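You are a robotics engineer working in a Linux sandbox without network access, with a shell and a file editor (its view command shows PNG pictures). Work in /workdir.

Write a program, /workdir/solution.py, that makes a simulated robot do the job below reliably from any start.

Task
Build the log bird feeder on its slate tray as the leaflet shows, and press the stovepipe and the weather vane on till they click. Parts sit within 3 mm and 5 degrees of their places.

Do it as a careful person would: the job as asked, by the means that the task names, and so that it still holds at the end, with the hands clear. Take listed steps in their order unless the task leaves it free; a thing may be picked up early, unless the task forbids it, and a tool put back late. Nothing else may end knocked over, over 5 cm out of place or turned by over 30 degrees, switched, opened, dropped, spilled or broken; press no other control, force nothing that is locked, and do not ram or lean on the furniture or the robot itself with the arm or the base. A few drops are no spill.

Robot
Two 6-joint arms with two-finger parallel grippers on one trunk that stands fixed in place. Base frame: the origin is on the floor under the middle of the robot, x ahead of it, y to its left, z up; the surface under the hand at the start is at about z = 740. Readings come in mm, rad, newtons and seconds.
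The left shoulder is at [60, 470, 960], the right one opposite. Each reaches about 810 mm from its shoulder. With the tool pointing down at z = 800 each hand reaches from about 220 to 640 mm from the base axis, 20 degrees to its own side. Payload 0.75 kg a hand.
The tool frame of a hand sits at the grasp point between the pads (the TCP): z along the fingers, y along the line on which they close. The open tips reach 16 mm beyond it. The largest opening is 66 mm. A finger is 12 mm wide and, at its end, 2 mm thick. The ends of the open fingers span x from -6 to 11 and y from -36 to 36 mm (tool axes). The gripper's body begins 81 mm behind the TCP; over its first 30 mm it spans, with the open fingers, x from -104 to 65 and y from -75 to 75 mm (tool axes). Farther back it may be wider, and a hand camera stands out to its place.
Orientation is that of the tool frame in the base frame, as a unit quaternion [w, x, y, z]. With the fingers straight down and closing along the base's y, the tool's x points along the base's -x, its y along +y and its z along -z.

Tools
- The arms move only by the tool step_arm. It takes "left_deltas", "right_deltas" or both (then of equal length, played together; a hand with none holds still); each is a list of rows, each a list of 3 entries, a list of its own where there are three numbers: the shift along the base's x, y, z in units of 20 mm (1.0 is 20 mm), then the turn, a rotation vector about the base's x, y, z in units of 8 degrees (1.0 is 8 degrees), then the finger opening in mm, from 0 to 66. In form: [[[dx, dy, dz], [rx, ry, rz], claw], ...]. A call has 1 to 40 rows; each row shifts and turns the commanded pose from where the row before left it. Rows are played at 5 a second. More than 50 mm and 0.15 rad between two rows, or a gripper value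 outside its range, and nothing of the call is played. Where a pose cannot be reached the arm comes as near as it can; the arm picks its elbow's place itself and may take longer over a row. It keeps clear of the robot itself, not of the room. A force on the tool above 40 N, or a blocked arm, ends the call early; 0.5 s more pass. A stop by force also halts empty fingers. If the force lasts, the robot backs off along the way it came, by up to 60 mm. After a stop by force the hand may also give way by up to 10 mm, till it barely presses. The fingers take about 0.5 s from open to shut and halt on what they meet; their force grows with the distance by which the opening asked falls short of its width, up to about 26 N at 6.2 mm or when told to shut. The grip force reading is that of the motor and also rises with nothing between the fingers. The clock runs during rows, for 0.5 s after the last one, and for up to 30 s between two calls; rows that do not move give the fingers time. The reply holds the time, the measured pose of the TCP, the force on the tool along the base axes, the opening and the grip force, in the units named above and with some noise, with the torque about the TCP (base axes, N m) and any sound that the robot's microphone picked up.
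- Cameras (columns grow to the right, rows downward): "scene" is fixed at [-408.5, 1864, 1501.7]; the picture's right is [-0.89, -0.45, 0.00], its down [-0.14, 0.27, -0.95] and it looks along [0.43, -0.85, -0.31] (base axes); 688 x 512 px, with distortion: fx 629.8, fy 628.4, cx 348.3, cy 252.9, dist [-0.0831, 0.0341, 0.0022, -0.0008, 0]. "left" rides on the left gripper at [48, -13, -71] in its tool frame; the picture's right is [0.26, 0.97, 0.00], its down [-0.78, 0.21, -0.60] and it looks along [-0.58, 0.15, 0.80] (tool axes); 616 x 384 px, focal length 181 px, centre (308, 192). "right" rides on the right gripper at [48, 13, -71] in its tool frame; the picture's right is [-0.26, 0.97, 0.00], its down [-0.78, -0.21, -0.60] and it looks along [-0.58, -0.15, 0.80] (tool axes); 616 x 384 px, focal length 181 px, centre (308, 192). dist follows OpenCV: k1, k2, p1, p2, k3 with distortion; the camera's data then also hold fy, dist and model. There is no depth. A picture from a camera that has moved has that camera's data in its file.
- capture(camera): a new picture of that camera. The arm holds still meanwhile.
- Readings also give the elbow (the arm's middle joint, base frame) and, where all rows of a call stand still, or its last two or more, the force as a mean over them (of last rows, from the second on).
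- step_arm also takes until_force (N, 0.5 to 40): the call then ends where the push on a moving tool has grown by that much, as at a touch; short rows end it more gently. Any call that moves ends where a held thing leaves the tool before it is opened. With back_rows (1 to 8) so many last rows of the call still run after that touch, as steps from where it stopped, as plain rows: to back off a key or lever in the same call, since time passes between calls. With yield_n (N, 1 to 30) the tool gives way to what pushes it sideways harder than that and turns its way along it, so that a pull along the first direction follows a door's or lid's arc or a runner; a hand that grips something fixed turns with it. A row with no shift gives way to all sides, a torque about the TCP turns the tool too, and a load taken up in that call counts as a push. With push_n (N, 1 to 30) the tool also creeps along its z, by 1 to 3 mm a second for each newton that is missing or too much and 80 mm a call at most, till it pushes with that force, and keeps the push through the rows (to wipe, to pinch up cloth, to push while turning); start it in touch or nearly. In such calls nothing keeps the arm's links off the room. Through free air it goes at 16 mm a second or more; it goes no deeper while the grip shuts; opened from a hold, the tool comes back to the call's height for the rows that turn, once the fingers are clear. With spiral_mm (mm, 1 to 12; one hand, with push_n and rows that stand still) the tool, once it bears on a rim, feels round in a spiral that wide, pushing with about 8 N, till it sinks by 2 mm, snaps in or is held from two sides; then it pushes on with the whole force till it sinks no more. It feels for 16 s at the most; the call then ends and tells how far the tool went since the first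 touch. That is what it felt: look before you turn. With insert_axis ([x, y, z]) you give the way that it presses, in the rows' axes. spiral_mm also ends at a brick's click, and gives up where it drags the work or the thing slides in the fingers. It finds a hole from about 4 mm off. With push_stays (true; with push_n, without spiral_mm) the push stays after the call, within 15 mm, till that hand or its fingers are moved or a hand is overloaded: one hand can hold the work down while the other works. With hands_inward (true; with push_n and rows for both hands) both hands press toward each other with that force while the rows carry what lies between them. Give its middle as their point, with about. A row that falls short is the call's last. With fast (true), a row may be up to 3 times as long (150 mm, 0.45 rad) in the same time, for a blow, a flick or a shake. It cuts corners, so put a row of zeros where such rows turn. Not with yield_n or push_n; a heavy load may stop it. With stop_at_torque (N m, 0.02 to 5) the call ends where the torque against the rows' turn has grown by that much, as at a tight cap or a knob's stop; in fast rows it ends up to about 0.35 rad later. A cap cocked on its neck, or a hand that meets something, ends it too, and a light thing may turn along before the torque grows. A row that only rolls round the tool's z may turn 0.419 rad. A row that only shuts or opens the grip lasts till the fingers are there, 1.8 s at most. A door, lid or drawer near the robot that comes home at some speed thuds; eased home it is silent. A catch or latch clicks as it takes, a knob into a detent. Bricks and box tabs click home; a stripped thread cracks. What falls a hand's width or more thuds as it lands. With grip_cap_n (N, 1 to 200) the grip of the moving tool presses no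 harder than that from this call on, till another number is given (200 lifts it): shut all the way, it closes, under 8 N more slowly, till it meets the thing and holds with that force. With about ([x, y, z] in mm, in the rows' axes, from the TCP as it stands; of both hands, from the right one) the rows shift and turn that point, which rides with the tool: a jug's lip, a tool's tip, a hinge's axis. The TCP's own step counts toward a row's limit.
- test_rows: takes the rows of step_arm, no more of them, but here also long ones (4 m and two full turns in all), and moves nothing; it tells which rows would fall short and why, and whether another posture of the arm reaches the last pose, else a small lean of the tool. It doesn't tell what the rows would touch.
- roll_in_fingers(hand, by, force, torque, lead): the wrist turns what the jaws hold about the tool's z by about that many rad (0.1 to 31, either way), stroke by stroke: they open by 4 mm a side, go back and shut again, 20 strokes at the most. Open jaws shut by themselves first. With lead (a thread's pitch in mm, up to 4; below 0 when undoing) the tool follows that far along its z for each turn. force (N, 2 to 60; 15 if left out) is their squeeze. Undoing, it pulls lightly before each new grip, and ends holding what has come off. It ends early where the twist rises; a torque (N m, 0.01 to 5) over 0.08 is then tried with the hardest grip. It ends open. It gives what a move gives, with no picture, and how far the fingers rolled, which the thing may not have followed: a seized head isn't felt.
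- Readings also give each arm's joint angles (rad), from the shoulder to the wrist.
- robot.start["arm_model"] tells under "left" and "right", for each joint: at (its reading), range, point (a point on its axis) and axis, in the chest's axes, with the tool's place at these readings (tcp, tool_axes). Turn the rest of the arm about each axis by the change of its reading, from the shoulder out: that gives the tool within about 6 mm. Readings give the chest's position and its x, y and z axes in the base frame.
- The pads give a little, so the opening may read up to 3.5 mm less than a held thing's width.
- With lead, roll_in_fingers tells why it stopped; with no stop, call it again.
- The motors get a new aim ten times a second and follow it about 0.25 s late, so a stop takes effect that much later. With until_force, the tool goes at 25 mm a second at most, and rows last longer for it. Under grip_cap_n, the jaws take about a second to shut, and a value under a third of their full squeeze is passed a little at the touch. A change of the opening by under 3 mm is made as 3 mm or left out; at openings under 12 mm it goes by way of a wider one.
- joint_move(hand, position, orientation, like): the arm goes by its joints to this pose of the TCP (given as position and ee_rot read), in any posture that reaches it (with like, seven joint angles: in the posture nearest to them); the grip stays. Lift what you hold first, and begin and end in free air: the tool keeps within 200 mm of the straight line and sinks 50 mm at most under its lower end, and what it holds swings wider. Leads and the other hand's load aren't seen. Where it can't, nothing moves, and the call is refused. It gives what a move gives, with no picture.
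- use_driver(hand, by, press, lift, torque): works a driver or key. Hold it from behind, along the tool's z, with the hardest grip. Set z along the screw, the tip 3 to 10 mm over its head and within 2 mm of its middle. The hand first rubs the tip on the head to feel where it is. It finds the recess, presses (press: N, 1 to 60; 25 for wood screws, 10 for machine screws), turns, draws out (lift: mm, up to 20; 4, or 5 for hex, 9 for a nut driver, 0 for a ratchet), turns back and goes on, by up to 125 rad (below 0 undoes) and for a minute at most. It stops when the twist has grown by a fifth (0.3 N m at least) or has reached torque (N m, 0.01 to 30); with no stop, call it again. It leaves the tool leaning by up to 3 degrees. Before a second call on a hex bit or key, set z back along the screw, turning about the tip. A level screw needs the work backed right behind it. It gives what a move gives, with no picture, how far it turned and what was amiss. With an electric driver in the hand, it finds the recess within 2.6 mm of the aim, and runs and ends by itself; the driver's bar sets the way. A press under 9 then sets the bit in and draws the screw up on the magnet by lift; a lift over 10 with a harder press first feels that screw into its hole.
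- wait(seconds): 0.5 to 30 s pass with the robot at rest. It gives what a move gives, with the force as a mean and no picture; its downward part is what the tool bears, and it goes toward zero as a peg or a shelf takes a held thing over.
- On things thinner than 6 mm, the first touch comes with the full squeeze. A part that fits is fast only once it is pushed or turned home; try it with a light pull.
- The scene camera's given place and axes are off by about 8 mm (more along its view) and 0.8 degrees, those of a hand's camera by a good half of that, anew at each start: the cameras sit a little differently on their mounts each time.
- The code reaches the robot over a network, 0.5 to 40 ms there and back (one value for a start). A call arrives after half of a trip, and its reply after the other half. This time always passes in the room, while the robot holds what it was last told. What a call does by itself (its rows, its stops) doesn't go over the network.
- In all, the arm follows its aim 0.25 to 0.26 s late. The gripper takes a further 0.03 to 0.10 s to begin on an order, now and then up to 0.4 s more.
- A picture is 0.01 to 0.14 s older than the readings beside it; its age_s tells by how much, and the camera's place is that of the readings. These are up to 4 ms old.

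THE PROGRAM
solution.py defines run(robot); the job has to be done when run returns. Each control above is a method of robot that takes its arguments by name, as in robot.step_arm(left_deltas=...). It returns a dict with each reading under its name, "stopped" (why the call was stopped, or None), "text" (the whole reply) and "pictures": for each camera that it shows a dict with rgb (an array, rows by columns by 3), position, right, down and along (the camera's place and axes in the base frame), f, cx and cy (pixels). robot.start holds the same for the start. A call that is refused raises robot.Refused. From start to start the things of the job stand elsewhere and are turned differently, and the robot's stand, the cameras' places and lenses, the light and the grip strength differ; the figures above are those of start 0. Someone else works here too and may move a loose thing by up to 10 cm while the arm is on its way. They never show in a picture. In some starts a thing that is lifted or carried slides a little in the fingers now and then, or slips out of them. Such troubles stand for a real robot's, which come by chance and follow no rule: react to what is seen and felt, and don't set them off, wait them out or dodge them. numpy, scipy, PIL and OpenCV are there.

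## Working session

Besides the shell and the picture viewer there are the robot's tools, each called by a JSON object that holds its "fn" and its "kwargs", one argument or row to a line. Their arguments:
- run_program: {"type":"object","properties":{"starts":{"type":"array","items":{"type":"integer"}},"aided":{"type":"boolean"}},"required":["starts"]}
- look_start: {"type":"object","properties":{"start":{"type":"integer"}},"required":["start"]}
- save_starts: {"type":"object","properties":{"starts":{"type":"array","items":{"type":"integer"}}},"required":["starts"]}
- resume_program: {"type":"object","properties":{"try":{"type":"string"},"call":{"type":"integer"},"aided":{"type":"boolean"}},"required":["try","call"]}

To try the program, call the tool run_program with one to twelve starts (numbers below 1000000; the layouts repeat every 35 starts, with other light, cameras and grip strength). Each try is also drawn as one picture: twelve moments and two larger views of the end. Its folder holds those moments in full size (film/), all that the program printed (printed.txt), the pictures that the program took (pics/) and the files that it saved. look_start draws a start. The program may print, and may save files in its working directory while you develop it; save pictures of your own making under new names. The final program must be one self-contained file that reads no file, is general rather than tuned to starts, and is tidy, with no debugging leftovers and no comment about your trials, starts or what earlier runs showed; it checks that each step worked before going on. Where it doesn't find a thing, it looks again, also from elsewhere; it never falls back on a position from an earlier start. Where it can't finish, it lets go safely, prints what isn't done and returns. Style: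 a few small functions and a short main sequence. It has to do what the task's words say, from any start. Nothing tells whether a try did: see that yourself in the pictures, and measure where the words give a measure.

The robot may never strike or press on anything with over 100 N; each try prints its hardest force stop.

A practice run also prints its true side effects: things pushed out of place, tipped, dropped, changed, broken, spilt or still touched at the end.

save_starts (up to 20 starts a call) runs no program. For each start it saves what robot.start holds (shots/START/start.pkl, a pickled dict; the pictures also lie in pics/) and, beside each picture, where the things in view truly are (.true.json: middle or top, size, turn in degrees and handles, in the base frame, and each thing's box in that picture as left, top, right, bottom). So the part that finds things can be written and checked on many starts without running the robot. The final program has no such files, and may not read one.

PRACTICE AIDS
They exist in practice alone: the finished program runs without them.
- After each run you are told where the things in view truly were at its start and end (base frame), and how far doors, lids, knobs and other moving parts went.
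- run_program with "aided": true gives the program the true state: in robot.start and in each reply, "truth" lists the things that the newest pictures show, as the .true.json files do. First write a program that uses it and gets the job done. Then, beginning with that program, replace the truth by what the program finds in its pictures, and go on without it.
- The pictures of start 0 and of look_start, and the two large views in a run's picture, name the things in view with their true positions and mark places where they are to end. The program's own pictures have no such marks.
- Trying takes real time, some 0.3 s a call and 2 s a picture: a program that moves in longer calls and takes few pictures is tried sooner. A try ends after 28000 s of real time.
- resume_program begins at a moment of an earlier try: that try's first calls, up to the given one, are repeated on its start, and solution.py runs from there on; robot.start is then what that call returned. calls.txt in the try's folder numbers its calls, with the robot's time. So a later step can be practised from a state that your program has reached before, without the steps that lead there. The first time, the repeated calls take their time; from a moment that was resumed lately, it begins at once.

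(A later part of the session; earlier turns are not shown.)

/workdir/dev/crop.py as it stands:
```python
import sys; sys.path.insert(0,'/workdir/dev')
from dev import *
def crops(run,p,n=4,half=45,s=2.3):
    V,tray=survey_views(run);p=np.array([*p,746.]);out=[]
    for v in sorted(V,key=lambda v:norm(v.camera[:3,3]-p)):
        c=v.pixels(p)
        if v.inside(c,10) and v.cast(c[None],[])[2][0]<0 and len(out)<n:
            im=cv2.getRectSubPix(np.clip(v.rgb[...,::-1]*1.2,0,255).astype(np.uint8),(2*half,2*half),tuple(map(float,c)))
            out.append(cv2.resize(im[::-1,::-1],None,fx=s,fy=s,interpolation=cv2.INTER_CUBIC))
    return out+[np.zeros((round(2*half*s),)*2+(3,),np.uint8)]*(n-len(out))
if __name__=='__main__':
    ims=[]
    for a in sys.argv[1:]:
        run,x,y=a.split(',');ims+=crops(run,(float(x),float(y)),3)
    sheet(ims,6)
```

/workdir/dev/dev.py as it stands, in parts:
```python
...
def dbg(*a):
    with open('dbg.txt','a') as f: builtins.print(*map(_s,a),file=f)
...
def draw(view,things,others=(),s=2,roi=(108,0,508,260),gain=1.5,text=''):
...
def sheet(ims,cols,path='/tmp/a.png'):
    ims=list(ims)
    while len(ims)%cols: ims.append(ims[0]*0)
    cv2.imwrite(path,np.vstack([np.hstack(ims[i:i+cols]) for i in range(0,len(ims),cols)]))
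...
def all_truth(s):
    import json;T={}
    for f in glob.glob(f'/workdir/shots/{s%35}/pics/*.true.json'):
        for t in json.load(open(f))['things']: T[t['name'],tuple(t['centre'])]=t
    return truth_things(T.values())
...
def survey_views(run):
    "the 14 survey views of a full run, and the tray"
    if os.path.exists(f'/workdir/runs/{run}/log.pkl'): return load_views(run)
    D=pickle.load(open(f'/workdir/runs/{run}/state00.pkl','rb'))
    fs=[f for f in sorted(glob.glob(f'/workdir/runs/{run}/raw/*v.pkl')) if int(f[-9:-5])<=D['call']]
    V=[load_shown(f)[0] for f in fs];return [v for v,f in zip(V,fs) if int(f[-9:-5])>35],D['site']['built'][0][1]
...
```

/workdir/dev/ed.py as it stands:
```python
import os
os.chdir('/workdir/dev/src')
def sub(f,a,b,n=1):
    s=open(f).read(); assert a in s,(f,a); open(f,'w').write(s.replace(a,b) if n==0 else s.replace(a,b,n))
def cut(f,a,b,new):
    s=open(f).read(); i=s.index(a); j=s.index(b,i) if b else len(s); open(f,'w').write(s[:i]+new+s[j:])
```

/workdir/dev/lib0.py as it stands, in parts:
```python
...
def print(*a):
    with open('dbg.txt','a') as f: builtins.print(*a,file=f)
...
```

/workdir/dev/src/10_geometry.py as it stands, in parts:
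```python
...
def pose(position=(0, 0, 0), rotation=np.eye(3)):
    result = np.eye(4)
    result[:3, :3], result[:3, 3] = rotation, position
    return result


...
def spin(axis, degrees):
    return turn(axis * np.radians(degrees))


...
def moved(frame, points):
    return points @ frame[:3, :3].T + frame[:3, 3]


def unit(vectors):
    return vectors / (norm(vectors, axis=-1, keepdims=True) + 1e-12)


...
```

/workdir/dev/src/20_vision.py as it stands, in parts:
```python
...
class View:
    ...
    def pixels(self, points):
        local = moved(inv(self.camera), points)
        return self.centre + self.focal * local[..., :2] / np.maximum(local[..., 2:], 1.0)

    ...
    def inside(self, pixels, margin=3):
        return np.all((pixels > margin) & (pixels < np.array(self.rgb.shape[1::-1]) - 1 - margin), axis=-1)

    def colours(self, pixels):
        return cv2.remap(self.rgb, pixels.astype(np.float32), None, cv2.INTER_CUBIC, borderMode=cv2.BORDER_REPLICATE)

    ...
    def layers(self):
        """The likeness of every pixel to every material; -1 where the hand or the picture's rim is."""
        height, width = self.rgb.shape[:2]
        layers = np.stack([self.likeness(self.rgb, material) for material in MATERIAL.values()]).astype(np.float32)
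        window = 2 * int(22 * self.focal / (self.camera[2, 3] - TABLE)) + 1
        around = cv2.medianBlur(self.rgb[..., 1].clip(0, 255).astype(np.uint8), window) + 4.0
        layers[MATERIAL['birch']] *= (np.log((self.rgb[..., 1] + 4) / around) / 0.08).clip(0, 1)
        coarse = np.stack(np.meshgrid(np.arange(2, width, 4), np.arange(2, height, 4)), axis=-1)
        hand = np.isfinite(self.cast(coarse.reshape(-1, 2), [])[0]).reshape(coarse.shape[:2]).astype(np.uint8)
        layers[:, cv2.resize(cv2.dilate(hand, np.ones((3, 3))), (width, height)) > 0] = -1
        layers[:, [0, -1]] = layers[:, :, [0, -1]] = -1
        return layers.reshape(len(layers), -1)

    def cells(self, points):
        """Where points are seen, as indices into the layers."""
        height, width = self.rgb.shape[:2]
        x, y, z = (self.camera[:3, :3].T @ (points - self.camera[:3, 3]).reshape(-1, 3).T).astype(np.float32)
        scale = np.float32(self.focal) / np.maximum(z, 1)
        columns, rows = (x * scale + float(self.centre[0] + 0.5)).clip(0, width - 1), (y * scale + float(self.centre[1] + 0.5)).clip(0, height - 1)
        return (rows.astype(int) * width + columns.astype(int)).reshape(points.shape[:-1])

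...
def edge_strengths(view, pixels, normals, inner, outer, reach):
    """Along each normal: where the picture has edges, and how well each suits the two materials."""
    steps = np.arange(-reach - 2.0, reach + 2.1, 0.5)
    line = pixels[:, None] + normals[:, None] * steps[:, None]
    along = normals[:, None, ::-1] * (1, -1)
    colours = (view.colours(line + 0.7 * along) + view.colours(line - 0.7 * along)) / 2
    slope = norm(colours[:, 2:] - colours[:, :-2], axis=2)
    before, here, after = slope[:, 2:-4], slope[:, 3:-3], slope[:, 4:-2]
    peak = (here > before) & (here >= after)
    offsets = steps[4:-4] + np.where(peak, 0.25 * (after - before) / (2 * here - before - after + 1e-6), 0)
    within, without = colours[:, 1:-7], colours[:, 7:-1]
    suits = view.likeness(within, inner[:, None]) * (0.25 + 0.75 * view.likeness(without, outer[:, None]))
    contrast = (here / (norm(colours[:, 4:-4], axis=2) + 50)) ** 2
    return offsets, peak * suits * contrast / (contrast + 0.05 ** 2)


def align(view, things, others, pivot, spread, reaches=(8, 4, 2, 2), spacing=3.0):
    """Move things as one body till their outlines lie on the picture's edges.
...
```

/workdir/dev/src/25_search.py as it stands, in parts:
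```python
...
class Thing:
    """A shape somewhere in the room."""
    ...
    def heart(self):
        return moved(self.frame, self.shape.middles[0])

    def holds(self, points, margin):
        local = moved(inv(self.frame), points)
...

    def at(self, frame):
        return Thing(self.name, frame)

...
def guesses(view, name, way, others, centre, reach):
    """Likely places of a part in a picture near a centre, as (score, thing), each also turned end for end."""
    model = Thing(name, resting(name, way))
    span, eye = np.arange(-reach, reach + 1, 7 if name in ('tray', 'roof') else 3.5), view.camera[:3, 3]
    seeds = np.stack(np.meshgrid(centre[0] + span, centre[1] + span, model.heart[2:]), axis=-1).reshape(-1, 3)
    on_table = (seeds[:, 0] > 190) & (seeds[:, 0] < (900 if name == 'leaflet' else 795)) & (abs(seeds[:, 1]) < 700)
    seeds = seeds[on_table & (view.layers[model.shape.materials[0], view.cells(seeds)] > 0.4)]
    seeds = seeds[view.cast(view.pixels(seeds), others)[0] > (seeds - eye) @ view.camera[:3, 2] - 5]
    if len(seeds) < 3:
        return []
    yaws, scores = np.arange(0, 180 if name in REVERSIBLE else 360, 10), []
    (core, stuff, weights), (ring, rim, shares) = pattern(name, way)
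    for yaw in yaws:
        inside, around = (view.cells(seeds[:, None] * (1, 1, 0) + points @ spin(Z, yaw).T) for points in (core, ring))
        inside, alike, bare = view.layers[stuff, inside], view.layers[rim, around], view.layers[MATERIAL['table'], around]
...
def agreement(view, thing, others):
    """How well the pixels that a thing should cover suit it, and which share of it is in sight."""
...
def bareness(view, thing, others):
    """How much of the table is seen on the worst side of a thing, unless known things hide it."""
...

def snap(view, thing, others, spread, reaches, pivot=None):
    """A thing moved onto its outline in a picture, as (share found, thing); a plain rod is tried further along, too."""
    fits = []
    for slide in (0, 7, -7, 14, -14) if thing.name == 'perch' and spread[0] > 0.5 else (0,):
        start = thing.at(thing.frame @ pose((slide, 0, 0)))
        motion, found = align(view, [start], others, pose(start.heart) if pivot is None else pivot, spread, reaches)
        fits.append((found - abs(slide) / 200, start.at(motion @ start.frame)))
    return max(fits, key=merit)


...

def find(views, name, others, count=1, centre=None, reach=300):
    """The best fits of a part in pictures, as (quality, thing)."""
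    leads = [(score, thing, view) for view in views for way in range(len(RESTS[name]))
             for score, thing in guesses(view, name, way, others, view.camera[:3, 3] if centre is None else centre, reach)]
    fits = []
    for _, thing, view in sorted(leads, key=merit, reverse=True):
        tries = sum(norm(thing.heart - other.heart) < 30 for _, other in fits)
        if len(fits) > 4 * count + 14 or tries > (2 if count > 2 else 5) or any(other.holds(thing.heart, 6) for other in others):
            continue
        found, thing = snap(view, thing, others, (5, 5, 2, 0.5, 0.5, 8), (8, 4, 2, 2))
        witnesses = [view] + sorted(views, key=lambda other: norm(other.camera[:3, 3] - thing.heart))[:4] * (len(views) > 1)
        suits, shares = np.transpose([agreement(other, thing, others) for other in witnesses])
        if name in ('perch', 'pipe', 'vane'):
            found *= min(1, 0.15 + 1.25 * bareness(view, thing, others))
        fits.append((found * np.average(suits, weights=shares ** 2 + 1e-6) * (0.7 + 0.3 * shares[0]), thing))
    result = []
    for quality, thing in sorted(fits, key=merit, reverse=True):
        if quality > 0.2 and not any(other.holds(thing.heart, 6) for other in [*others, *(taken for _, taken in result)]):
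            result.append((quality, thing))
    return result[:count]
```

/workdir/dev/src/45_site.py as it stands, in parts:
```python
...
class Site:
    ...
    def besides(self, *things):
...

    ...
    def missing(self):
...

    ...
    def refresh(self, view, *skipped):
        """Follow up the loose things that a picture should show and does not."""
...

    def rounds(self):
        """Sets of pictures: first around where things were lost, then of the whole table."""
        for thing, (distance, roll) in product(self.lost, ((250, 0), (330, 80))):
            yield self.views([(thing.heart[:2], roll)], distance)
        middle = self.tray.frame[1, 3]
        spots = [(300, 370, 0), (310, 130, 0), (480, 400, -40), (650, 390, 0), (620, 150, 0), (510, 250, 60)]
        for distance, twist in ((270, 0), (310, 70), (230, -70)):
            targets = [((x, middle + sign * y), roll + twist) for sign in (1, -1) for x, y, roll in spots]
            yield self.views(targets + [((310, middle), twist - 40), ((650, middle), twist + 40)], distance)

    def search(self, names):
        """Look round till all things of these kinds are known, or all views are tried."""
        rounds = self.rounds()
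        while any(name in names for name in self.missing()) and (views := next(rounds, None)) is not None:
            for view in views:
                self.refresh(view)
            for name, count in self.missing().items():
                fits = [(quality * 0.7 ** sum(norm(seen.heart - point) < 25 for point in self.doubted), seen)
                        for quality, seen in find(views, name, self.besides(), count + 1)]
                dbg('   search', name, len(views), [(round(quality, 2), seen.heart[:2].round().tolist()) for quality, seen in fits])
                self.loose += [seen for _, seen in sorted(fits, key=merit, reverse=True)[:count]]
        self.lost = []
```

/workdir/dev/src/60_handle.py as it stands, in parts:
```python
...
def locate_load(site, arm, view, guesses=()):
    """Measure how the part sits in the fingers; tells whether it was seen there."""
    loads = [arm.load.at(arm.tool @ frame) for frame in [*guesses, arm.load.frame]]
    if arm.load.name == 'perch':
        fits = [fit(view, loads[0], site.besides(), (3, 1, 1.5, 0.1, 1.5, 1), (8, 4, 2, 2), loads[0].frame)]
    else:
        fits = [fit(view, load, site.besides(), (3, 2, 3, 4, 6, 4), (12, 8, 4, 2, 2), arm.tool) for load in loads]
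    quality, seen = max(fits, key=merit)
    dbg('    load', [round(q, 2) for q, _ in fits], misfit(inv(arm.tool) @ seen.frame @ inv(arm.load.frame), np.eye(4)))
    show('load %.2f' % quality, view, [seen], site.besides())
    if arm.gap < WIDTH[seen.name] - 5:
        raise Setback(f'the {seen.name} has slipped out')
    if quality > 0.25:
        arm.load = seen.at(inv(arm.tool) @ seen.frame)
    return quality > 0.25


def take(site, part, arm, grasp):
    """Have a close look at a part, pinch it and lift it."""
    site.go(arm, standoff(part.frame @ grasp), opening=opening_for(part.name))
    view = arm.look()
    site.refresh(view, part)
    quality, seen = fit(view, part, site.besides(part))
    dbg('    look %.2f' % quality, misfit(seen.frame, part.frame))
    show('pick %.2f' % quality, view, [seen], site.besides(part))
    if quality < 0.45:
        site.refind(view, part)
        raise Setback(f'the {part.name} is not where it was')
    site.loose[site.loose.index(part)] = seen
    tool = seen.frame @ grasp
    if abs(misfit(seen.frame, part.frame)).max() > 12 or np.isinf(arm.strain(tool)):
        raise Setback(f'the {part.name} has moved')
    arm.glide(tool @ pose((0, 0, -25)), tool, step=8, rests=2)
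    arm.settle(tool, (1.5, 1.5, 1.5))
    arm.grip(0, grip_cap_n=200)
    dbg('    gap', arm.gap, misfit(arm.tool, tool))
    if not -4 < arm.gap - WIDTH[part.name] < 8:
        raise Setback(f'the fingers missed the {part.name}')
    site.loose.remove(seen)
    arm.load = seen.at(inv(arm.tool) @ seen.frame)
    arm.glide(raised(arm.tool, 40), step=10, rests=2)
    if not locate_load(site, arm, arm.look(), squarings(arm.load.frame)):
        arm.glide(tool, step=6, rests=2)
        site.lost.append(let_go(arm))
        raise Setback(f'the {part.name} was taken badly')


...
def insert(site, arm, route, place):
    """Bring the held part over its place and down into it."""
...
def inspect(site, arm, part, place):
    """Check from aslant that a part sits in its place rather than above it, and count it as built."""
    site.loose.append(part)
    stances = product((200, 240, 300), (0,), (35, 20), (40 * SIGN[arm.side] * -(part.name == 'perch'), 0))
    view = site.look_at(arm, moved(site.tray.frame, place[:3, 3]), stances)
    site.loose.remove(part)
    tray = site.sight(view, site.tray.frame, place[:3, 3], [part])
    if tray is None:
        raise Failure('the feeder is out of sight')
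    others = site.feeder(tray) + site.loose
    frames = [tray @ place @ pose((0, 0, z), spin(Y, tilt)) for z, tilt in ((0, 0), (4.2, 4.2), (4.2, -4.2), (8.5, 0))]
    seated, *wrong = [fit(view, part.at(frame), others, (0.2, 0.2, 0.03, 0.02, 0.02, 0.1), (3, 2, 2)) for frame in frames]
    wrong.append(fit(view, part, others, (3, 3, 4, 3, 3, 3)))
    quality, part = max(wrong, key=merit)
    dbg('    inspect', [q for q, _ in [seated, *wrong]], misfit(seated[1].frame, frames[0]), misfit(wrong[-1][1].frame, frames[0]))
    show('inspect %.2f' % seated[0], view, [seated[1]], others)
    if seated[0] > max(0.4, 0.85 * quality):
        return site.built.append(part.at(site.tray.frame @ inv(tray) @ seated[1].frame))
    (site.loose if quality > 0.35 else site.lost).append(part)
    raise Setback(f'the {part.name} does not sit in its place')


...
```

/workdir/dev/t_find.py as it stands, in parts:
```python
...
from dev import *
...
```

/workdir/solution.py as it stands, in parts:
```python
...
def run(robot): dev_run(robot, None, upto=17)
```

```bash
cd /workdir/dev; cat > t_prof.py <<'EOF'
import sys; sys.path.insert(0,'/workdir/dev')
from dev import *
from multiprocessing import Pool
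def prof(v,t):
    xs=np.linspace(-48,48,25);eye=v.camera[:3,3];ax=t.frame[:3,0];side=unit(np.cross(ax,t.heart-eye))
    P=t.heart+xs[:,None,None]*ax+np.array([-14,-11,-7,-5.5,-3,0,3,5.5,7,11,14])[None,:,None]*side
    px=v.pixels(P);ok=v.inside(px).all(1)&(v.layers[0,v.cells(P)]>=0).all(1)
    if ok.sum()<15: return None
    g=np.log(v.colours(px)[ok][...,1]+4);g-=np.median(g[:,[0,1,-2,-1]],axis=1,keepdims=True)
    return np.median(g,0)
def one(run):
    V,tray=survey_views(run);s=int(run.split('start')[1]);T=all_truth(s);out=[]
    known=[Thing(*t) for t in pickle.load(open(f'/workdir/dev/layout{s%35}.pkl','rb')) if t[0] not in('perch','pipe','vane')]
    for q,t in find(V,'perch',known,4):
        d=min([norm(G[:2,3]-t.frame[:2,3]) for nn,G in T if nn=='perch']+[99])
        ps=[p for p in (prof(v,t) for v in sorted(V,key=lambda v:norm(v.camera[:3,3]-t.heart))[:4]) if p is not None]
        out.append(f"{s:2d} {'T' if d<15 else 'f'} {q:.2f} {t.heart[0]:.0f},{t.heart[1]:.0f} "+' '.join('%.2f/%.2f'%(p[4:7].max(),p[4:7].max()-max(p[2:4].min(),p[7:9].min())) for p in ps))
    return '\n'.join(out)
if __name__=='__main__':
    with Pool(2) as p: print('\n'.join(p.map(one,sys.argv[1:])))
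EOF
python t_prof.py 020_start0 020_start3 020_start10 020_start15 017_start2 017_start7 017_start13 017_start16 017_start21 017_start30
```

```text
 0 T 0.69 643,-123 0.45/0.34 0.44/0.16 0.47/0.30
 0 T 0.58 346,-11 0.38/0.41 0.31/0.21
 0 f 0.55 680,-580 0.10/0.04 0.12/0.06
 0 f 0.41 564,-582 0.08/0.00 0.07/0.01
 3 T 0.82 322,-33 0.39/0.39 0.45/0.49
 3 T 0.80 357,-113 0.53/0.53 0.42/0.41
 3 f 0.51 355,-27 0.14/0.04 0.14/0.05 0.12/0.04
 3 f 0.45 623,-611 0.08/-0.00 0.10/0.05
10 T 0.83 311,-149 0.55/0.45 0.59/0.43
10 T 0.78 586,-84 0.56/0.61 0.47/0.36 0.59/0.25
10 f 0.48 627,-582 0.09/-0.00 0.11/0.05
10 f 0.38 579,-15 0.09/-0.01 0.11/0.06 0.08/-0.02 0.11/0.08
15 T 0.76 288,-254 0.41/0.34 0.47/0.47
15 T 0.71 253,-37 0.34/0.35 0.31/0.42
15 f 0.38 642,-674 0.08/0.02 0.10/0.05 0.09/0.04
15 f 0.34 363,85 0.27/0.02 0.15/0.03
 2 T 0.79 321,82 0.50/0.47 0.44/0.48
 2 T 0.78 256,26 0.39/0.41
 2 f 0.50 631,-493 0.08/0.03 0.10/0.05
 2 f 0.44 631,-560 0.10/0.03
 7 T 0.77 389,-25 0.45/0.49 0.47/0.39
 7 T 0.57 469,-227 0.30/0.22
 7 f 0.57 624,63 0.12/0.03 0.11/0.04
 7 f 0.54 674,-580 0.09/0.01 0.11/0.05
13 T 0.85 261,129 0.54/0.63
13 T 0.77 329,216 0.48/0.60 0.44/0.26 0.45/0.09
13 f 0.51 629,-425 0.09/0.02 0.10/0.05
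13 f 0.41 689,-299 0.10/0.05 0.11/0.06
16 T 0.84 340,-66 0.49/0.51 0.56/0.57
16 T 0.58 600,-112 0.34/0.18
16 f 0.53 483,122 0.18/0.06 0.53/0.03
16 f 0.49 578,13 0.11/0.04 0.12/0.05
21 T 0.86 320,-24 0.47/0.47 0.43/0.42
21 T 0.62 452,-142 0.46/0.41 0.41/0.27
21 f 0.46 739,-393 0.09/0.05 0.11/0.06 0.11/0.06
21 f 0.40 415,154 0.18/-0.01
30 T 0.84 312,9 0.50/0.46 0.55/0.48
30 T 0.82 256,17 
30 f 0.61 370,-31 0.30/0.07 0.63/0.20
30 f 0.51 357,86 0.14/0.04 0.08/0.03
```

```bash
cd /workdir/dev; cat > e_.py <<'EOF'
from ed import *
sub('20_vision.py',"(np.log((self.rgb[..., 1] + 4) / around) / 0.08).clip(0, 1)","(np.log((self.rgb[..., 1] + 4) / around) / 0.1 - 0.7).clip(0, 1)")
EOF
python e_.py; python t_prof.py 020_start0 020_start3 020_start10 020_start15 017_start2 017_start7 017_start13 017_start16 017_start21 017_start30 | cut -c1-24 | paste - - - -; python crop.py 017_start30,370,-31 017_start7,469,-227 017_start16,483,122 017_start16,600,-112 020_start10,393,-401 020_start10,191,-270 020_start15,597,-540 017_start7,242,314
```

```text
 0 T 0.64 643,-123 0.45/	 0 T 0.55 346,-11 0.38/0	 0 f 0.24 532,-121 0.29/	 0 f 0.21 488,121 
 3 T 0.74 356,-114 0.51/	 3 T 0.73 322,-34 0.39/0	 3 f 0.28 355,-48 0.17/0	 3 f 0.22 457,-179 0.15/
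10 T 0.75 311,-149 0.55/	10 T 0.74 588,-82 0.58/0	10 f 0.27 430,175 0.21/0	10 f 0.22 581,-14 0.11/0
15 T 0.67 288,-251 0.45/	15 T 0.60 255,-35 0.33/0	15 f 0.26 418,86 0.38/-0	 2 T 0.72 256,26 0.39/0.
 2 T 0.71 322,81 0.50/0.	 2 f 0.54 425,219 0.30/-	 2 f 0.24 355,188 0.15/0	 7 T 0.70 389,-25 0.45/0
 7 T 0.48 469,-227 0.30/	 7 f 0.38 482,-163 0.15/	 7 f 0.33 486,167 0.24/0	13 T 0.81 261,129 0.54/0
13 T 0.71 328,216 0.49/0	13 f 0.21 564,194 0.06/0	16 T 0.81 341,-70 0.49/0	16 T 0.50 600,-112 0.34/
16 f 0.46 478,138 0.17/0	16 f 0.38 408,180 0.22/-	21 T 0.78 320,-24 0.47/0	21 T 0.53 452,-142 0.46/
21 f 0.23 408,194 0.10/0	30 T 0.77 255,13 	30 T 0.75 310,13 0.51/0.	30 f 0.22 318,199 0.18/0
30 f 0.22 306,-61 0.06/0			
```

View /tmp/a.png

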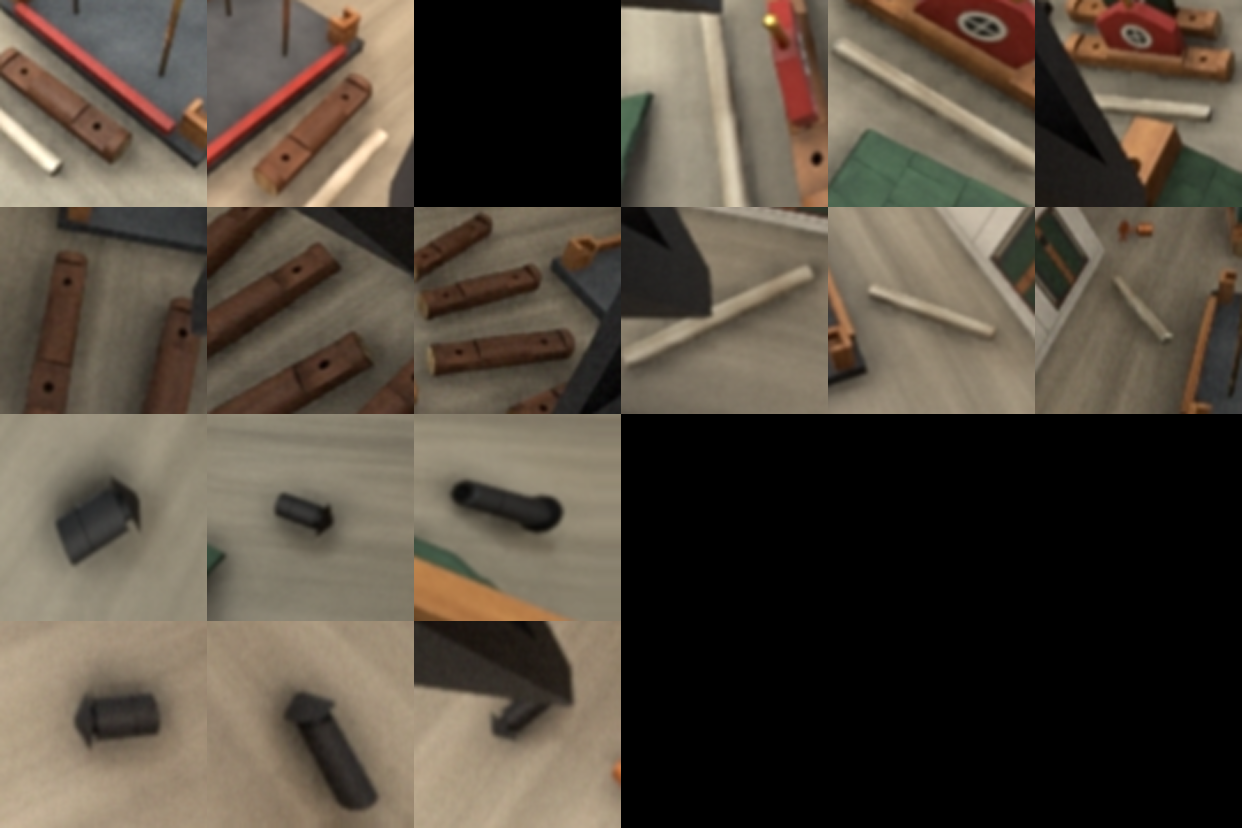

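```bash
cd /workdir/dev; cat > e_.py <<'EOF'
from ed import *
cut('20_vision.py',"        window = 2 * int(22","        coarse = np.stack",'''        green, table = np.log(self.rgb[..., 1] + 4), layers[MATERIAL['table']] + 1e-3
        window = (int(70 * self.focal / (self.camera[2, 3] - TABLE)),) * 2
        layers[MATERIAL['birch']] *= ((green - cv2.blur(green * table, window) / cv2.blur(table, window)) / 0.1 - 0.6).clip(0, 1)
''')
EOF
python e_.py; python t_prof.py 020_start0 020_start3 020_start10 020_start15 017_start2 017_start7 017_start13 017_start16 017_start21 017_start30 | cut -c1-20 | paste - - - -
cat > t_pipe.py <<'EOF'
import sys; sys.path.insert(0,'/workdir/dev')
from dev import *
name=sys.argv[1];ims=[]
for run in sys.argv[2:]:
    V,tray=survey_views(run);s=int(run.split('start')[1])
    L=[Thing(*t) for t in pickle.load(open(f'/workdir/dev/layout{s%35}.pkl','rb'))];p=[t for t in L if t.name==name][0];O=[t for t in L if t is not p]
    vs=[v for v in sorted(V,key=lambda v:norm(v.camera[:3,3]-p.heart)) if agreement(v,p,O)[1]>.8][:2]
    for v in (vs*2)[:2]:
        q,t=fit(v,p,O,reaches=(8,4,2,2));c=v.pixels(t.heart);x0,y0=int(np.clip(c[0]-30,0,556)),int(np.clip(c[1]-30,0,324))
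        ims.append(draw(v,[t],O,s=5,roi=(x0,y0,x0+60,y0+60),gain=1.6,text='%d q%.2f a%.2f b%.2f'%(s,q,agreement(v,t,O)[0],bareness(v,t,O))))
sheet(ims,4)
EOF
python t_pipe.py pipe 020_start0 020_start3 020_start10 020_start15 017_start2 017_start13
```

```text
 0 T 0.65 644,-124 0	 0 T 0.55 346,-11 0.	 0 f 0.36 505,113 0.	 0 f 0.35 255,292 0.
 3 T 0.76 357,-113 0	 3 T 0.48 324,-33 0.	 3 f 0.36 206,-168 0	 3 f 0.32 321,85 0.0
10 T 0.74 311,-149 0	10 T 0.73 588,-82 0.	10 f 0.45 447,632 0.	10 f 0.35 473,116 
15 T 0.65 289,-252 0	15 T 0.61 255,-35 0.	15 f 0.26 363,85 0.2	15 f 0.21 215,-223 0
 2 T 0.74 256,26 0.3	 2 T 0.70 321,82 0.5	 2 f 0.29 356,150 0.	 2 f 0.29 389,686 0.
 7 T 0.71 389,-25 0.	 7 T 0.54 469,-227 0	 7 f 0.44 403,88 0.1	 7 f 0.42 257,259 0.
13 T 0.81 261,129 0.	13 T 0.73 328,216 0.	13 f 0.39 435,272 	13 f 0.25 238,35 0.0
16 T 0.77 340,-66 0.	16 T 0.54 600,-112 0	16 f 0.54 472,94 0.0	16 f 0.48 305,180 
21 T 0.77 320,-24 0.	21 T 0.60 452,-139 0	21 f 0.40 415,154 0.	21 f 0.36 421,-41 0.
30 T 0.75 256,17 	30 T 0.73 312,9 0.50	30 f 0.35 500,-579 	30 f 0.28 204,80 0.4
```

View /tmp/a.png

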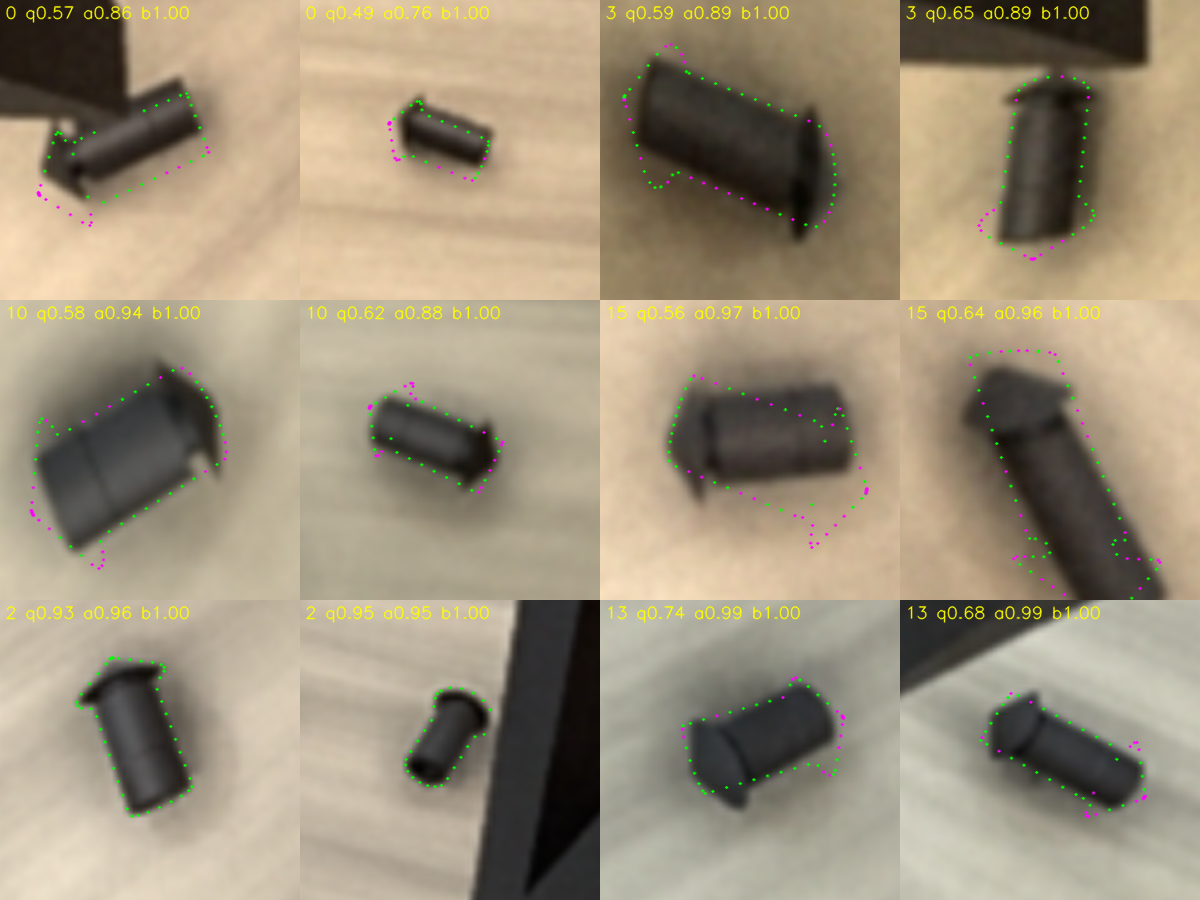

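```bash
cd /workdir/dev; cat > e_.py <<'EOF'
from ed import *
cut('20_vision.py',"        green, table = np.log","        coarse = np.stack",'''        green, table = self.rgb[..., 1].clip(0, 255), layers[MATERIAL['table']] + 1e-3
        window = 2 * int(25 * self.focal / (self.camera[2, 3] - TABLE)) + 1
        around = np.maximum(cv2.medianBlur(green.astype(np.uint8), window),
                            cv2.blur(green * table, (window, window)) / cv2.blur(table, (window, window)))
        layers[MATERIAL['birch']] *= (np.log((green + 4) / (around + 4)) / 0.1 - 0.5).clip(0, 1)
''')
cut('25_search.py','def snap(view','def find(views','''def doubles(thing):
    """A lying part and the poses that are easily taken for its own: slid along itself, or turned about."""
    if thing.name == 'perch':
        return [thing.at(thing.frame @ pose((slide, 0, 0))) for slide in (0, 7, -7, 14, -14)]
    middle = pose(moved(thing.frame, (thing.shape.low + thing.shape.high) / 2))
    yaws = (0, 20, -20, 180, 160, 200) if thing.name in ('pipe', 'vane') else (0,)
    return [thing.at(middle @ pose(rotation=spin(Z, yaw)) @ inv(middle) @ thing.frame) for yaw in yaws]


def snap(view, starts, others, spread, reaches, pivot=None):
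    """Of several starts, the one that can be moved best onto its outline in a picture, as (share found, thing)."""
    fits = []
    for start in starts:
        motion, found = align(view, [start], others, pose(start.heart) if pivot is None else pivot, spread, reaches)
        fits.append((found - 0.04 * bool(fits), start.at(motion @ start.frame)))
    return max(fits, key=merit)


def fit(view, starts, others, spread=(5, 5, 2, 0.7, 0.7, 6), reaches=(20, 12, 8, 4, 2, 2), pivot=None):
    """A thing snapped to a picture and judged by outline and colours, as (quality, thing)."""
    found, seen = snap(view, starts, others, spread, reaches, pivot)
    return found * agreement(view, seen, others)[0], seen


''')
sub('25_search.py',"snap(view, thing, others, (5, 5, 2, 0.5, 0.5, 8)","snap(view, doubles(thing), others, (5, 5, 2, 0.5, 0.5, 8)")
sub('25_search.py',"tries > (2 if count > 2 else 5)","tries > (5 if name in ('leaflet', 'roof') else 2)")
cut('60_handle.py',"    if arm.load.name == 'perch':\n        fits","    dbg('    load'",'''    if arm.load.name == 'perch':
        quality, seen = fit(view, doubles(loads[0]), site.besides(), (3, 1, 1.5, 0.1, 1.5, 1), (8, 4, 2, 2), loads[0].frame)
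    else:
        quality, seen = fit(view, loads, site.besides(), (3, 2, 3, 4, 6, 4), (12, 8, 4, 2, 2), arm.tool)
''')
sub('60_handle.py',"[round(q, 2) for q, _ in fits], misfit","quality, misfit")
sub('60_handle.py',"fit(view, part, site.besides(part))","fit(view, doubles(part), site.besides(part))")
sub('60_handle.py',"fit(view, part.at(frame), others","fit(view, [part.at(frame)], others")
sub('60_handle.py',"fit(view, part, others, (3, 3, 4","fit(view, doubles(part), others, (3, 3, 4")
sub('25_search.py',"""    on_table = (seeds[:, 0] > 190) & (seeds[:, 0] < (900 if name == 'leaflet' else 795)) & (abs(seeds[:, 1]) < 700)
""","""    on_table = (seeds[:, 0] > 205) & (seeds[:, 0] < (900 if name == 'leaflet' else 795)) & (abs(seeds[:, 1]) < 700)
""")
EOF
python e_.py; sed -i 's/fit(v,p,O,reaches/fit(v,[p],O,reaches/' t_pipe.py; python t_find.py 020_start0 020_start3 020_start10 020_start15 017_start2 017_start7 017_start13 017_start16 017_start21 017_start30; python t_pipe.py vane 020_start0 020_start3 020_start10 020_start15 017_start7 017_start21
```

```text
start0 33s leaf:54 roof:79 red :73 |28 gree:77 |29 long:90 89 |40? shor:95 91 |37? perc:63 55 |27@510,-118 pipe:69@564,-366 |54@687,-234 vane:84 |28
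start3 31s leaf:51 roof:85 red :67 |33 gree:79 |33 long:88 84 |39? shor:94 94 |31? perc:74 68 |28@355,-27 pipe:70@565,-406 |40@397,-333 vane:77 |27
start10 29s leaf:59 roof:84 red :59 |33 gree:76 |36 long:88 69 |31? shor:97 85 |30? perc:73 71 |25@473,116 pipe:85@396,-394 |44@310,-335 vane:84 |29
start15 33s leaf:55 roof:89 red :73 |28 gree:76 |33 long:88 86 |39? shor:95 94 |46? perc:66 61 pipe:53@591,-540 |34@720,-300 vane:76
start2 25s leaf:66 roof:77 red :79 |27 gree:75 |26 long:93 92 |41? shor:97 96 |29? perc:72 69 |36@355,188 pipe:85@528,-304 |66@300,-226 vane:87 |22
start7 29s leaf:61 roof:79 red :74 |30 gree:74 |28 long:81 77 |42? shor:90 38? |37? perc:68 51 |30@483,-120 pipe:59@229,220 |58@242,311 vane:77 |39
start13 25s leaf:56 roof:83 red :78 |29 gree:80 |31 long:85 84 |41? shor:97 95 |30? perc:81 71 |27@420,17 pipe:94@468,-328 |32@410,30 vane:88 |26
start16 26s leaf:55 roof:83 red :74 |28 gree:73 |26 long:91 88 |40? shor:95 93 |28? perc:73 52 |35@475,109 pipe:94@282,-91 |61@488,-270 vane:79 |27
start21 20s leaf:50 roof:84 red :82 |29 gree:76 |30 long:91 81 |32? shor:96 95 |34? perc:76 56 |34@407,134 pipe:87@456,-324 |46@245,-209 vane:76
start30 20s leaf:76 roof:51 red :79 |29 gree:72 |27 long:91 87 |42? shor:96 95 |37? perc:77 73 |29@310,-53 pipe:85@625,-324 |45@292,-357 vane:75 |25
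```

View /tmp/a.png

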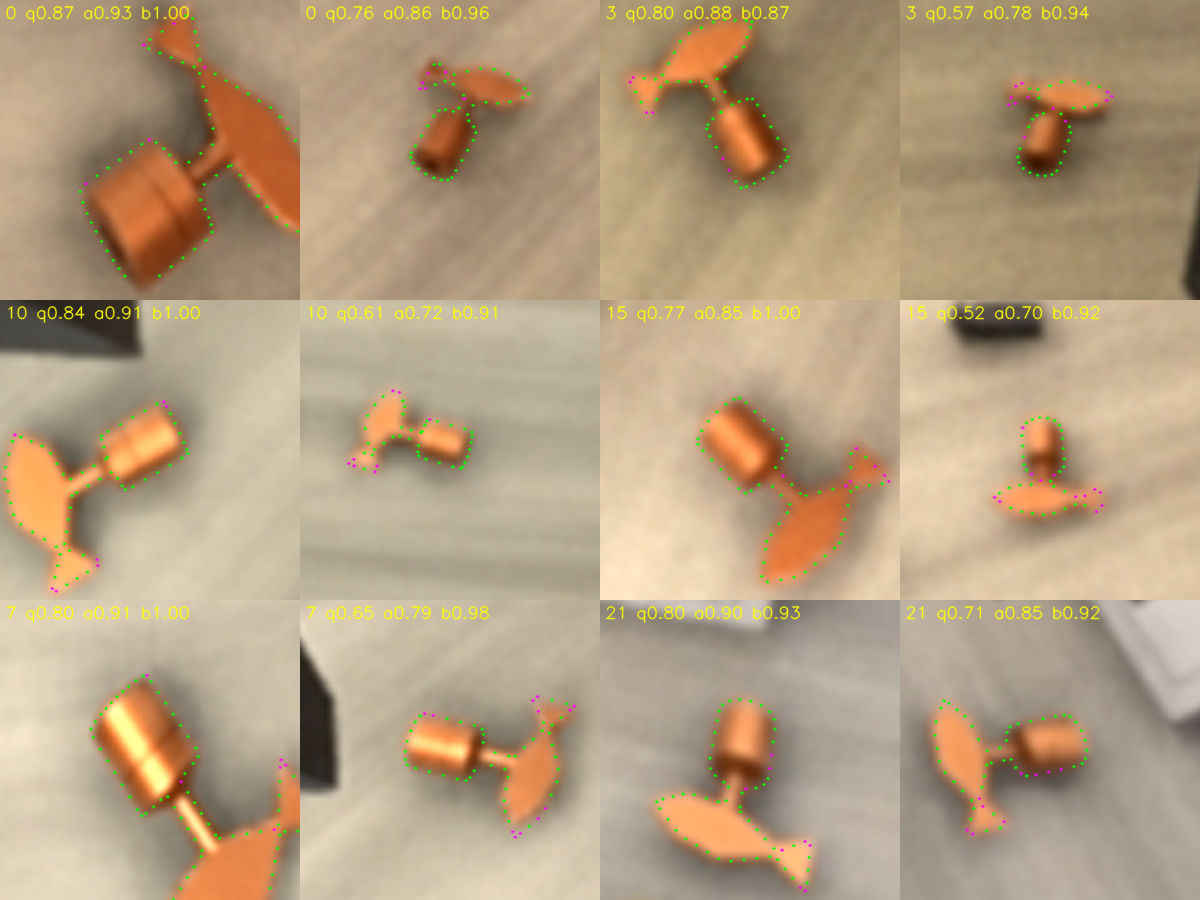

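```bash
cd /workdir/dev; cat > t_fp.py <<'EOF'
import sys; sys.path.insert(0,'/workdir/dev')
import dev
from dev import *
name=sys.argv[1];ims=[]
rec=[];_snap=dev.snap
def snap2(view,*a):
    r=_snap(view,*a);rec.append((view,r[1],r[0]));return r
dev.snap=snap2
for run in sys.argv[2:]:
    V,tray=survey_views(run);s=int(run.split('start')[1])
    O=[Thing(*t) for t in pickle.load(open(f'/workdir/dev/layout{s%35}.pkl','rb')) if t[0] not in (name,'vane')]
    R=find(V,name,O,3)
    for q,t in (R*3)[:3]:
        v,_,fo=[r for r in rec if r[1] is t][0];c=v.pixels(t.heart);x0,y0=int(np.clip(c[0]-40,0,536)),int(np.clip(c[1]-40,0,304))
        ims.append(draw(v,[t],O,s=2.6,roi=(x0,y0,x0+80,y0+80),gain=1.6,text='%d q%.2f f%.2f %d,%d'%(s,q,fo,*c))[:207,:207])
sheet(ims,6)
EOF
python t_fp.py pipe 020_start0 020_start3 020_start15 017_start2 017_start7 017_start16
```

```text
(no output)
```

View /tmp/a.png

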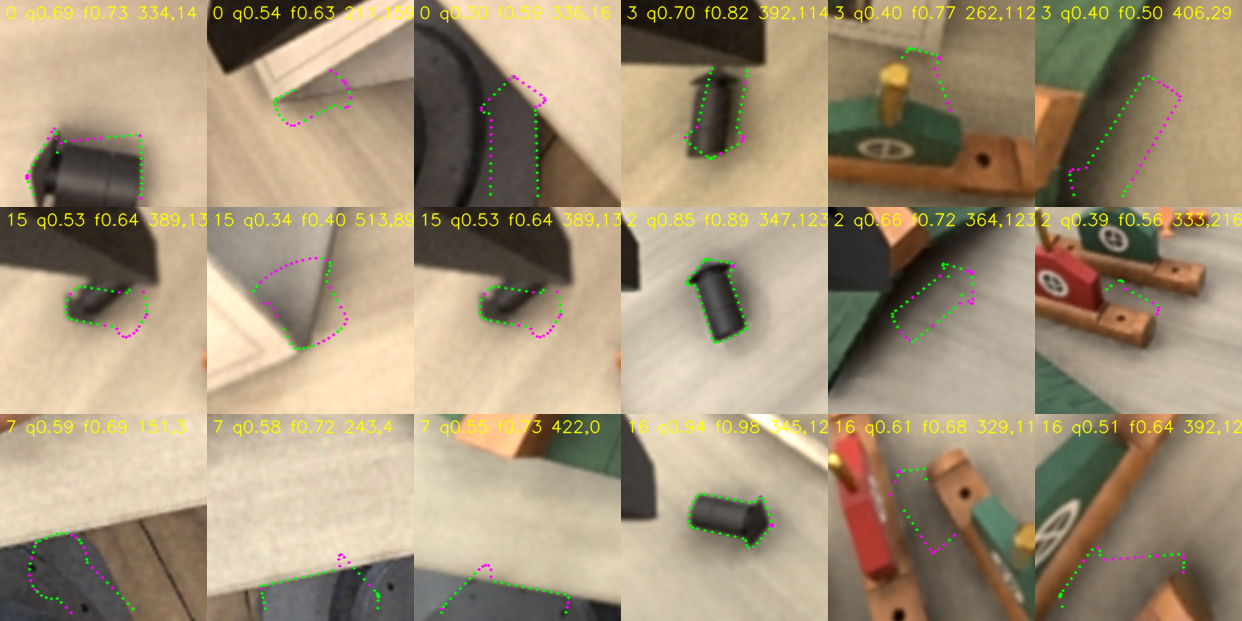

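```bash
cd /workdir/dev; cat > e_.py <<'EOF'
from ed import *
sub('20_vision.py',"    return offsets, peak * suits * contrast / (contrast + 0.05 ** 2)","""    expected = np.where((inner == MATERIAL['black']) & (outer == MATERIAL['table']), 0.3, 0.05)[:, None]
    return offsets, peak * suits * contrast / (contrast + expected ** 2)""")
sub('25_search.py',"tries > (5 if name in ('leaflet', 'roof') else 2)","tries > (5 if count < 3 else 2)")
EOF
python e_.py; python t_fp.py pipe 020_start0 020_start3 020_start15 017_start2 017_start7 017_start16 020_start10 017_start21
```

```text
(no output)
```

View /tmp/a.png

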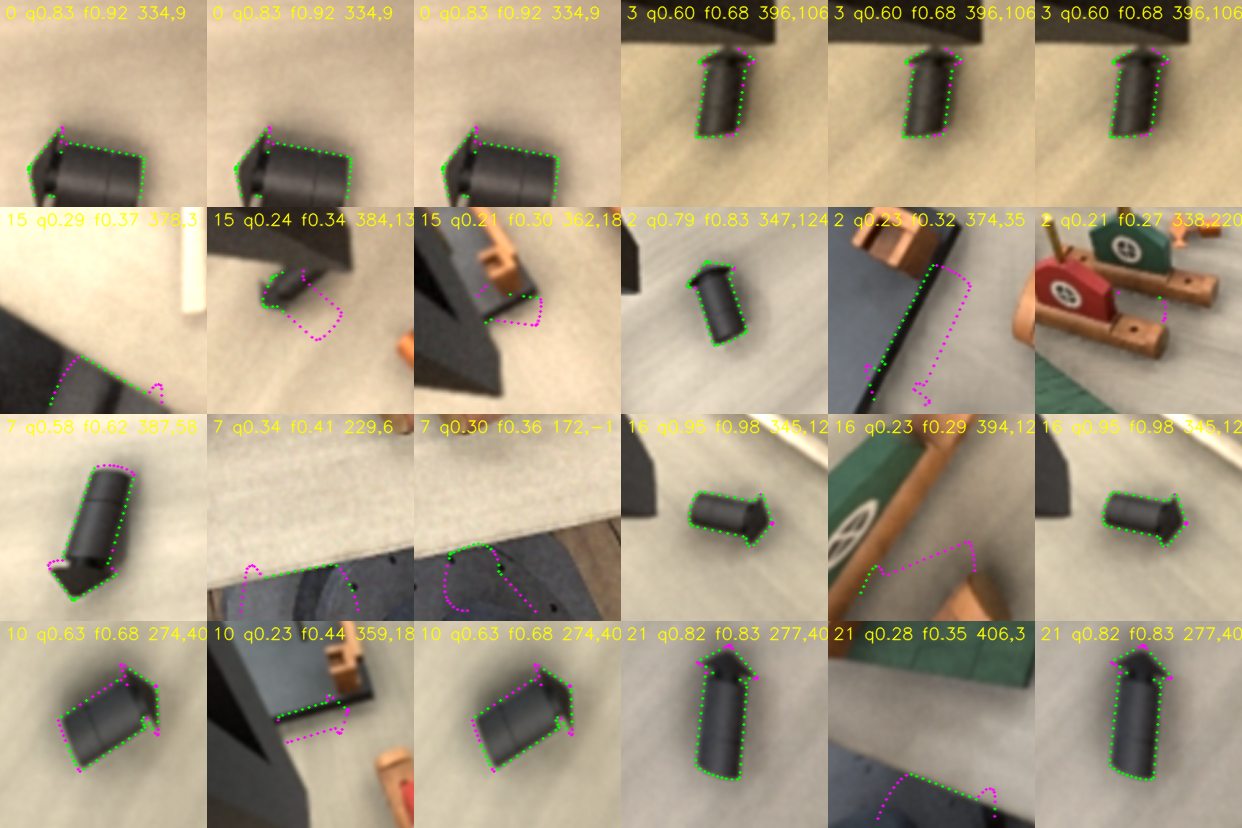

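```bash
cd /workdir/dev; cat > e_.py <<'EOF'
from ed import *
cut('25_search.py',"    middle = pose(moved(thing.frame, (thing.shape.low","def snap(view",'''    if thing.name == 'vane':
        return [thing.at(thing.frame @ pose(rotation=spin(Y, yaw) @ spin(Z, roll))) for roll in (0, 180) for yaw in (0, 15, -15)]
    middle = pose(moved(thing.frame, (thing.shape.low + thing.shape.high) / 2))
    yaws = {'pipe': (0, 20, -20, 180, 160, 200), 'roof': (0, 180)}.get(thing.name, (0,))
    return [thing.at(middle @ pose(rotation=spin(Z, yaw)) @ inv(middle) @ thing.frame) for yaw in yaws]


''')
cut('25_search.py',"    fits = []\n    for _, thing, view in sorted(leads","        found, thing = snap",'''    fits, tried = [], []
    for _, thing, view in sorted(leads, key=merit, reverse=True):
        tries = [seer for seer, heart in tried if norm(thing.heart - heart) < 30]
        if len(tried) > 4 * count + 14 or len(tries) > (5 if count < 3 else 2) or tries.count(view) > 1 or any(
                other.holds(thing.heart, 6) for other in others):
            continue
        tried.append((view, thing.heart))
''')
cut('45_site.py',"    def rounds(self)",None,'''    def rounds(self):
        """Sets of pictures, each with the quality that a find must have: first where things were lost, then everywhere."""
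        for thing, (distance, roll) in product(self.lost, ((250, 0), (330, 80))):
            yield self.views([(thing.heart[:2], roll)], distance), 0.5
        middle = self.tray.frame[1, 3]
        spots = [(300, 370, 0), (310, 130, 0), (480, 400, -40), (650, 390, 0), (620, 150, 0), (510, 250, 60)]
        for distance, twist, needed in ((270, 0, 0.47), (310, 70, 0.42), (230, -70, 0.3)):
            targets = [((x, middle + sign * y), roll + twist) for sign in (1, -1) for x, y, roll in spots]
            yield self.views(targets + [((310, middle), twist - 40), ((650, middle), twist + 40)], distance), needed

    def search(self, names):
        """Look round till all things of these kinds are known, or all views are tried."""
        rounds = self.rounds()
        while any(name in names for name in self.missing()):
            views, needed = next(rounds, (None, None))
            if views is None:
                break
            for view in views:
                self.refresh(view)
            for name, count in self.missing().items():
                fits = [(quality * 0.8 ** sum(norm(seen.heart - point) < 25 for point in self.doubted), seen)
                        for quality, seen in find(views, name, self.besides(), count + 1)]
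                dbg('   search', name, len(views), [(round(quality, 2), seen.heart[:2].round().tolist()) for quality, seen in fits])
                self.loose += [seen for quality, seen in sorted(fits, key=merit, reverse=True)[:count] if quality > needed]
        self.lost = []
''')
sub('25_search.py',"len(tries) > (5 if count < 3 else 2)","len(tries) > (5 if count < 4 else 2)")
EOF
python e_.py;  python t_find.py 020_start0 020_start3 020_start10 020_start15 017_start2 017_start7 017_start13 017_start16 017_start21 017_start30
```

```text
start0 35s leaf:54 roof:79 red :73 |28 gree:77 |29 long:90 89 |40? shor:95 91 |37? perc:63 55 |27@510,-118 pipe:83@560,-366 vane:84 |28
start3 33s leaf:51 roof:85 red :67 |33 gree:79 |33 long:88 84 |39? shor:94 94 |31? perc:74 68 |28@355,-27 pipe:60@561,-396 |21@696,-293 vane:77 |38
start10 31s leaf:59 roof:84 red :59 |33 gree:76 |36 long:88 69 |31? shor:97 85 |30? perc:73 71 |25@473,116 pipe:63@396,-394 |23@478,-121 vane:83 |33
start15 33s leaf:55 roof:89 red :73 |28 gree:76 |33 long:88 86 |39? shor:95 94 |46? perc:66 61 pipe:55@592,-550 |21@514,-259 vane:76
start2 29s leaf:66 roof:77 red :79 |27 gree:75 |26 long:93 92 |41? shor:97 96 |29? perc:72 69 |36@355,188 pipe:89@528,-304 |23@492,-62 vane:88
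start7 28s leaf:61 roof:79 red :74 |30 gree:74 |28 long:81 77 |42? shor:90 38? |37? perc:68 51 |30@483,-120 pipe:80@626,-299 |34@242,297 vane:77 |31
start13 27s leaf:56 roof:83 red :78 |29 gree:80 |31 long:85 84 |41? shor:97 95 |30? perc:81 71 |27@420,17 pipe:94@467,-328 |22@509,36 vane:88 |23
start16 25s leaf:55 roof:83 red :74 |28 gree:73 |26 long:91 88 |40? shor:95 93 |28? perc:73 52 |35@475,109 pipe:95@282,-91 vane:79 |28
start21 22s leaf:50 roof:84 red :82 |29 gree:76 |30 long:91 81 |32? shor:96 95 |34? perc:76 56 |34@407,134 pipe:82@456,-323 |21@245,-258 vane:76
start30 20s leaf:76 roof:63 red :79 |29 gree:72 |27 long:91 87 |42? shor:96 95 |37? perc:77 73 |29@310,-53 pipe:75@626,-326 |22@479,-119 vane:83 |20
```

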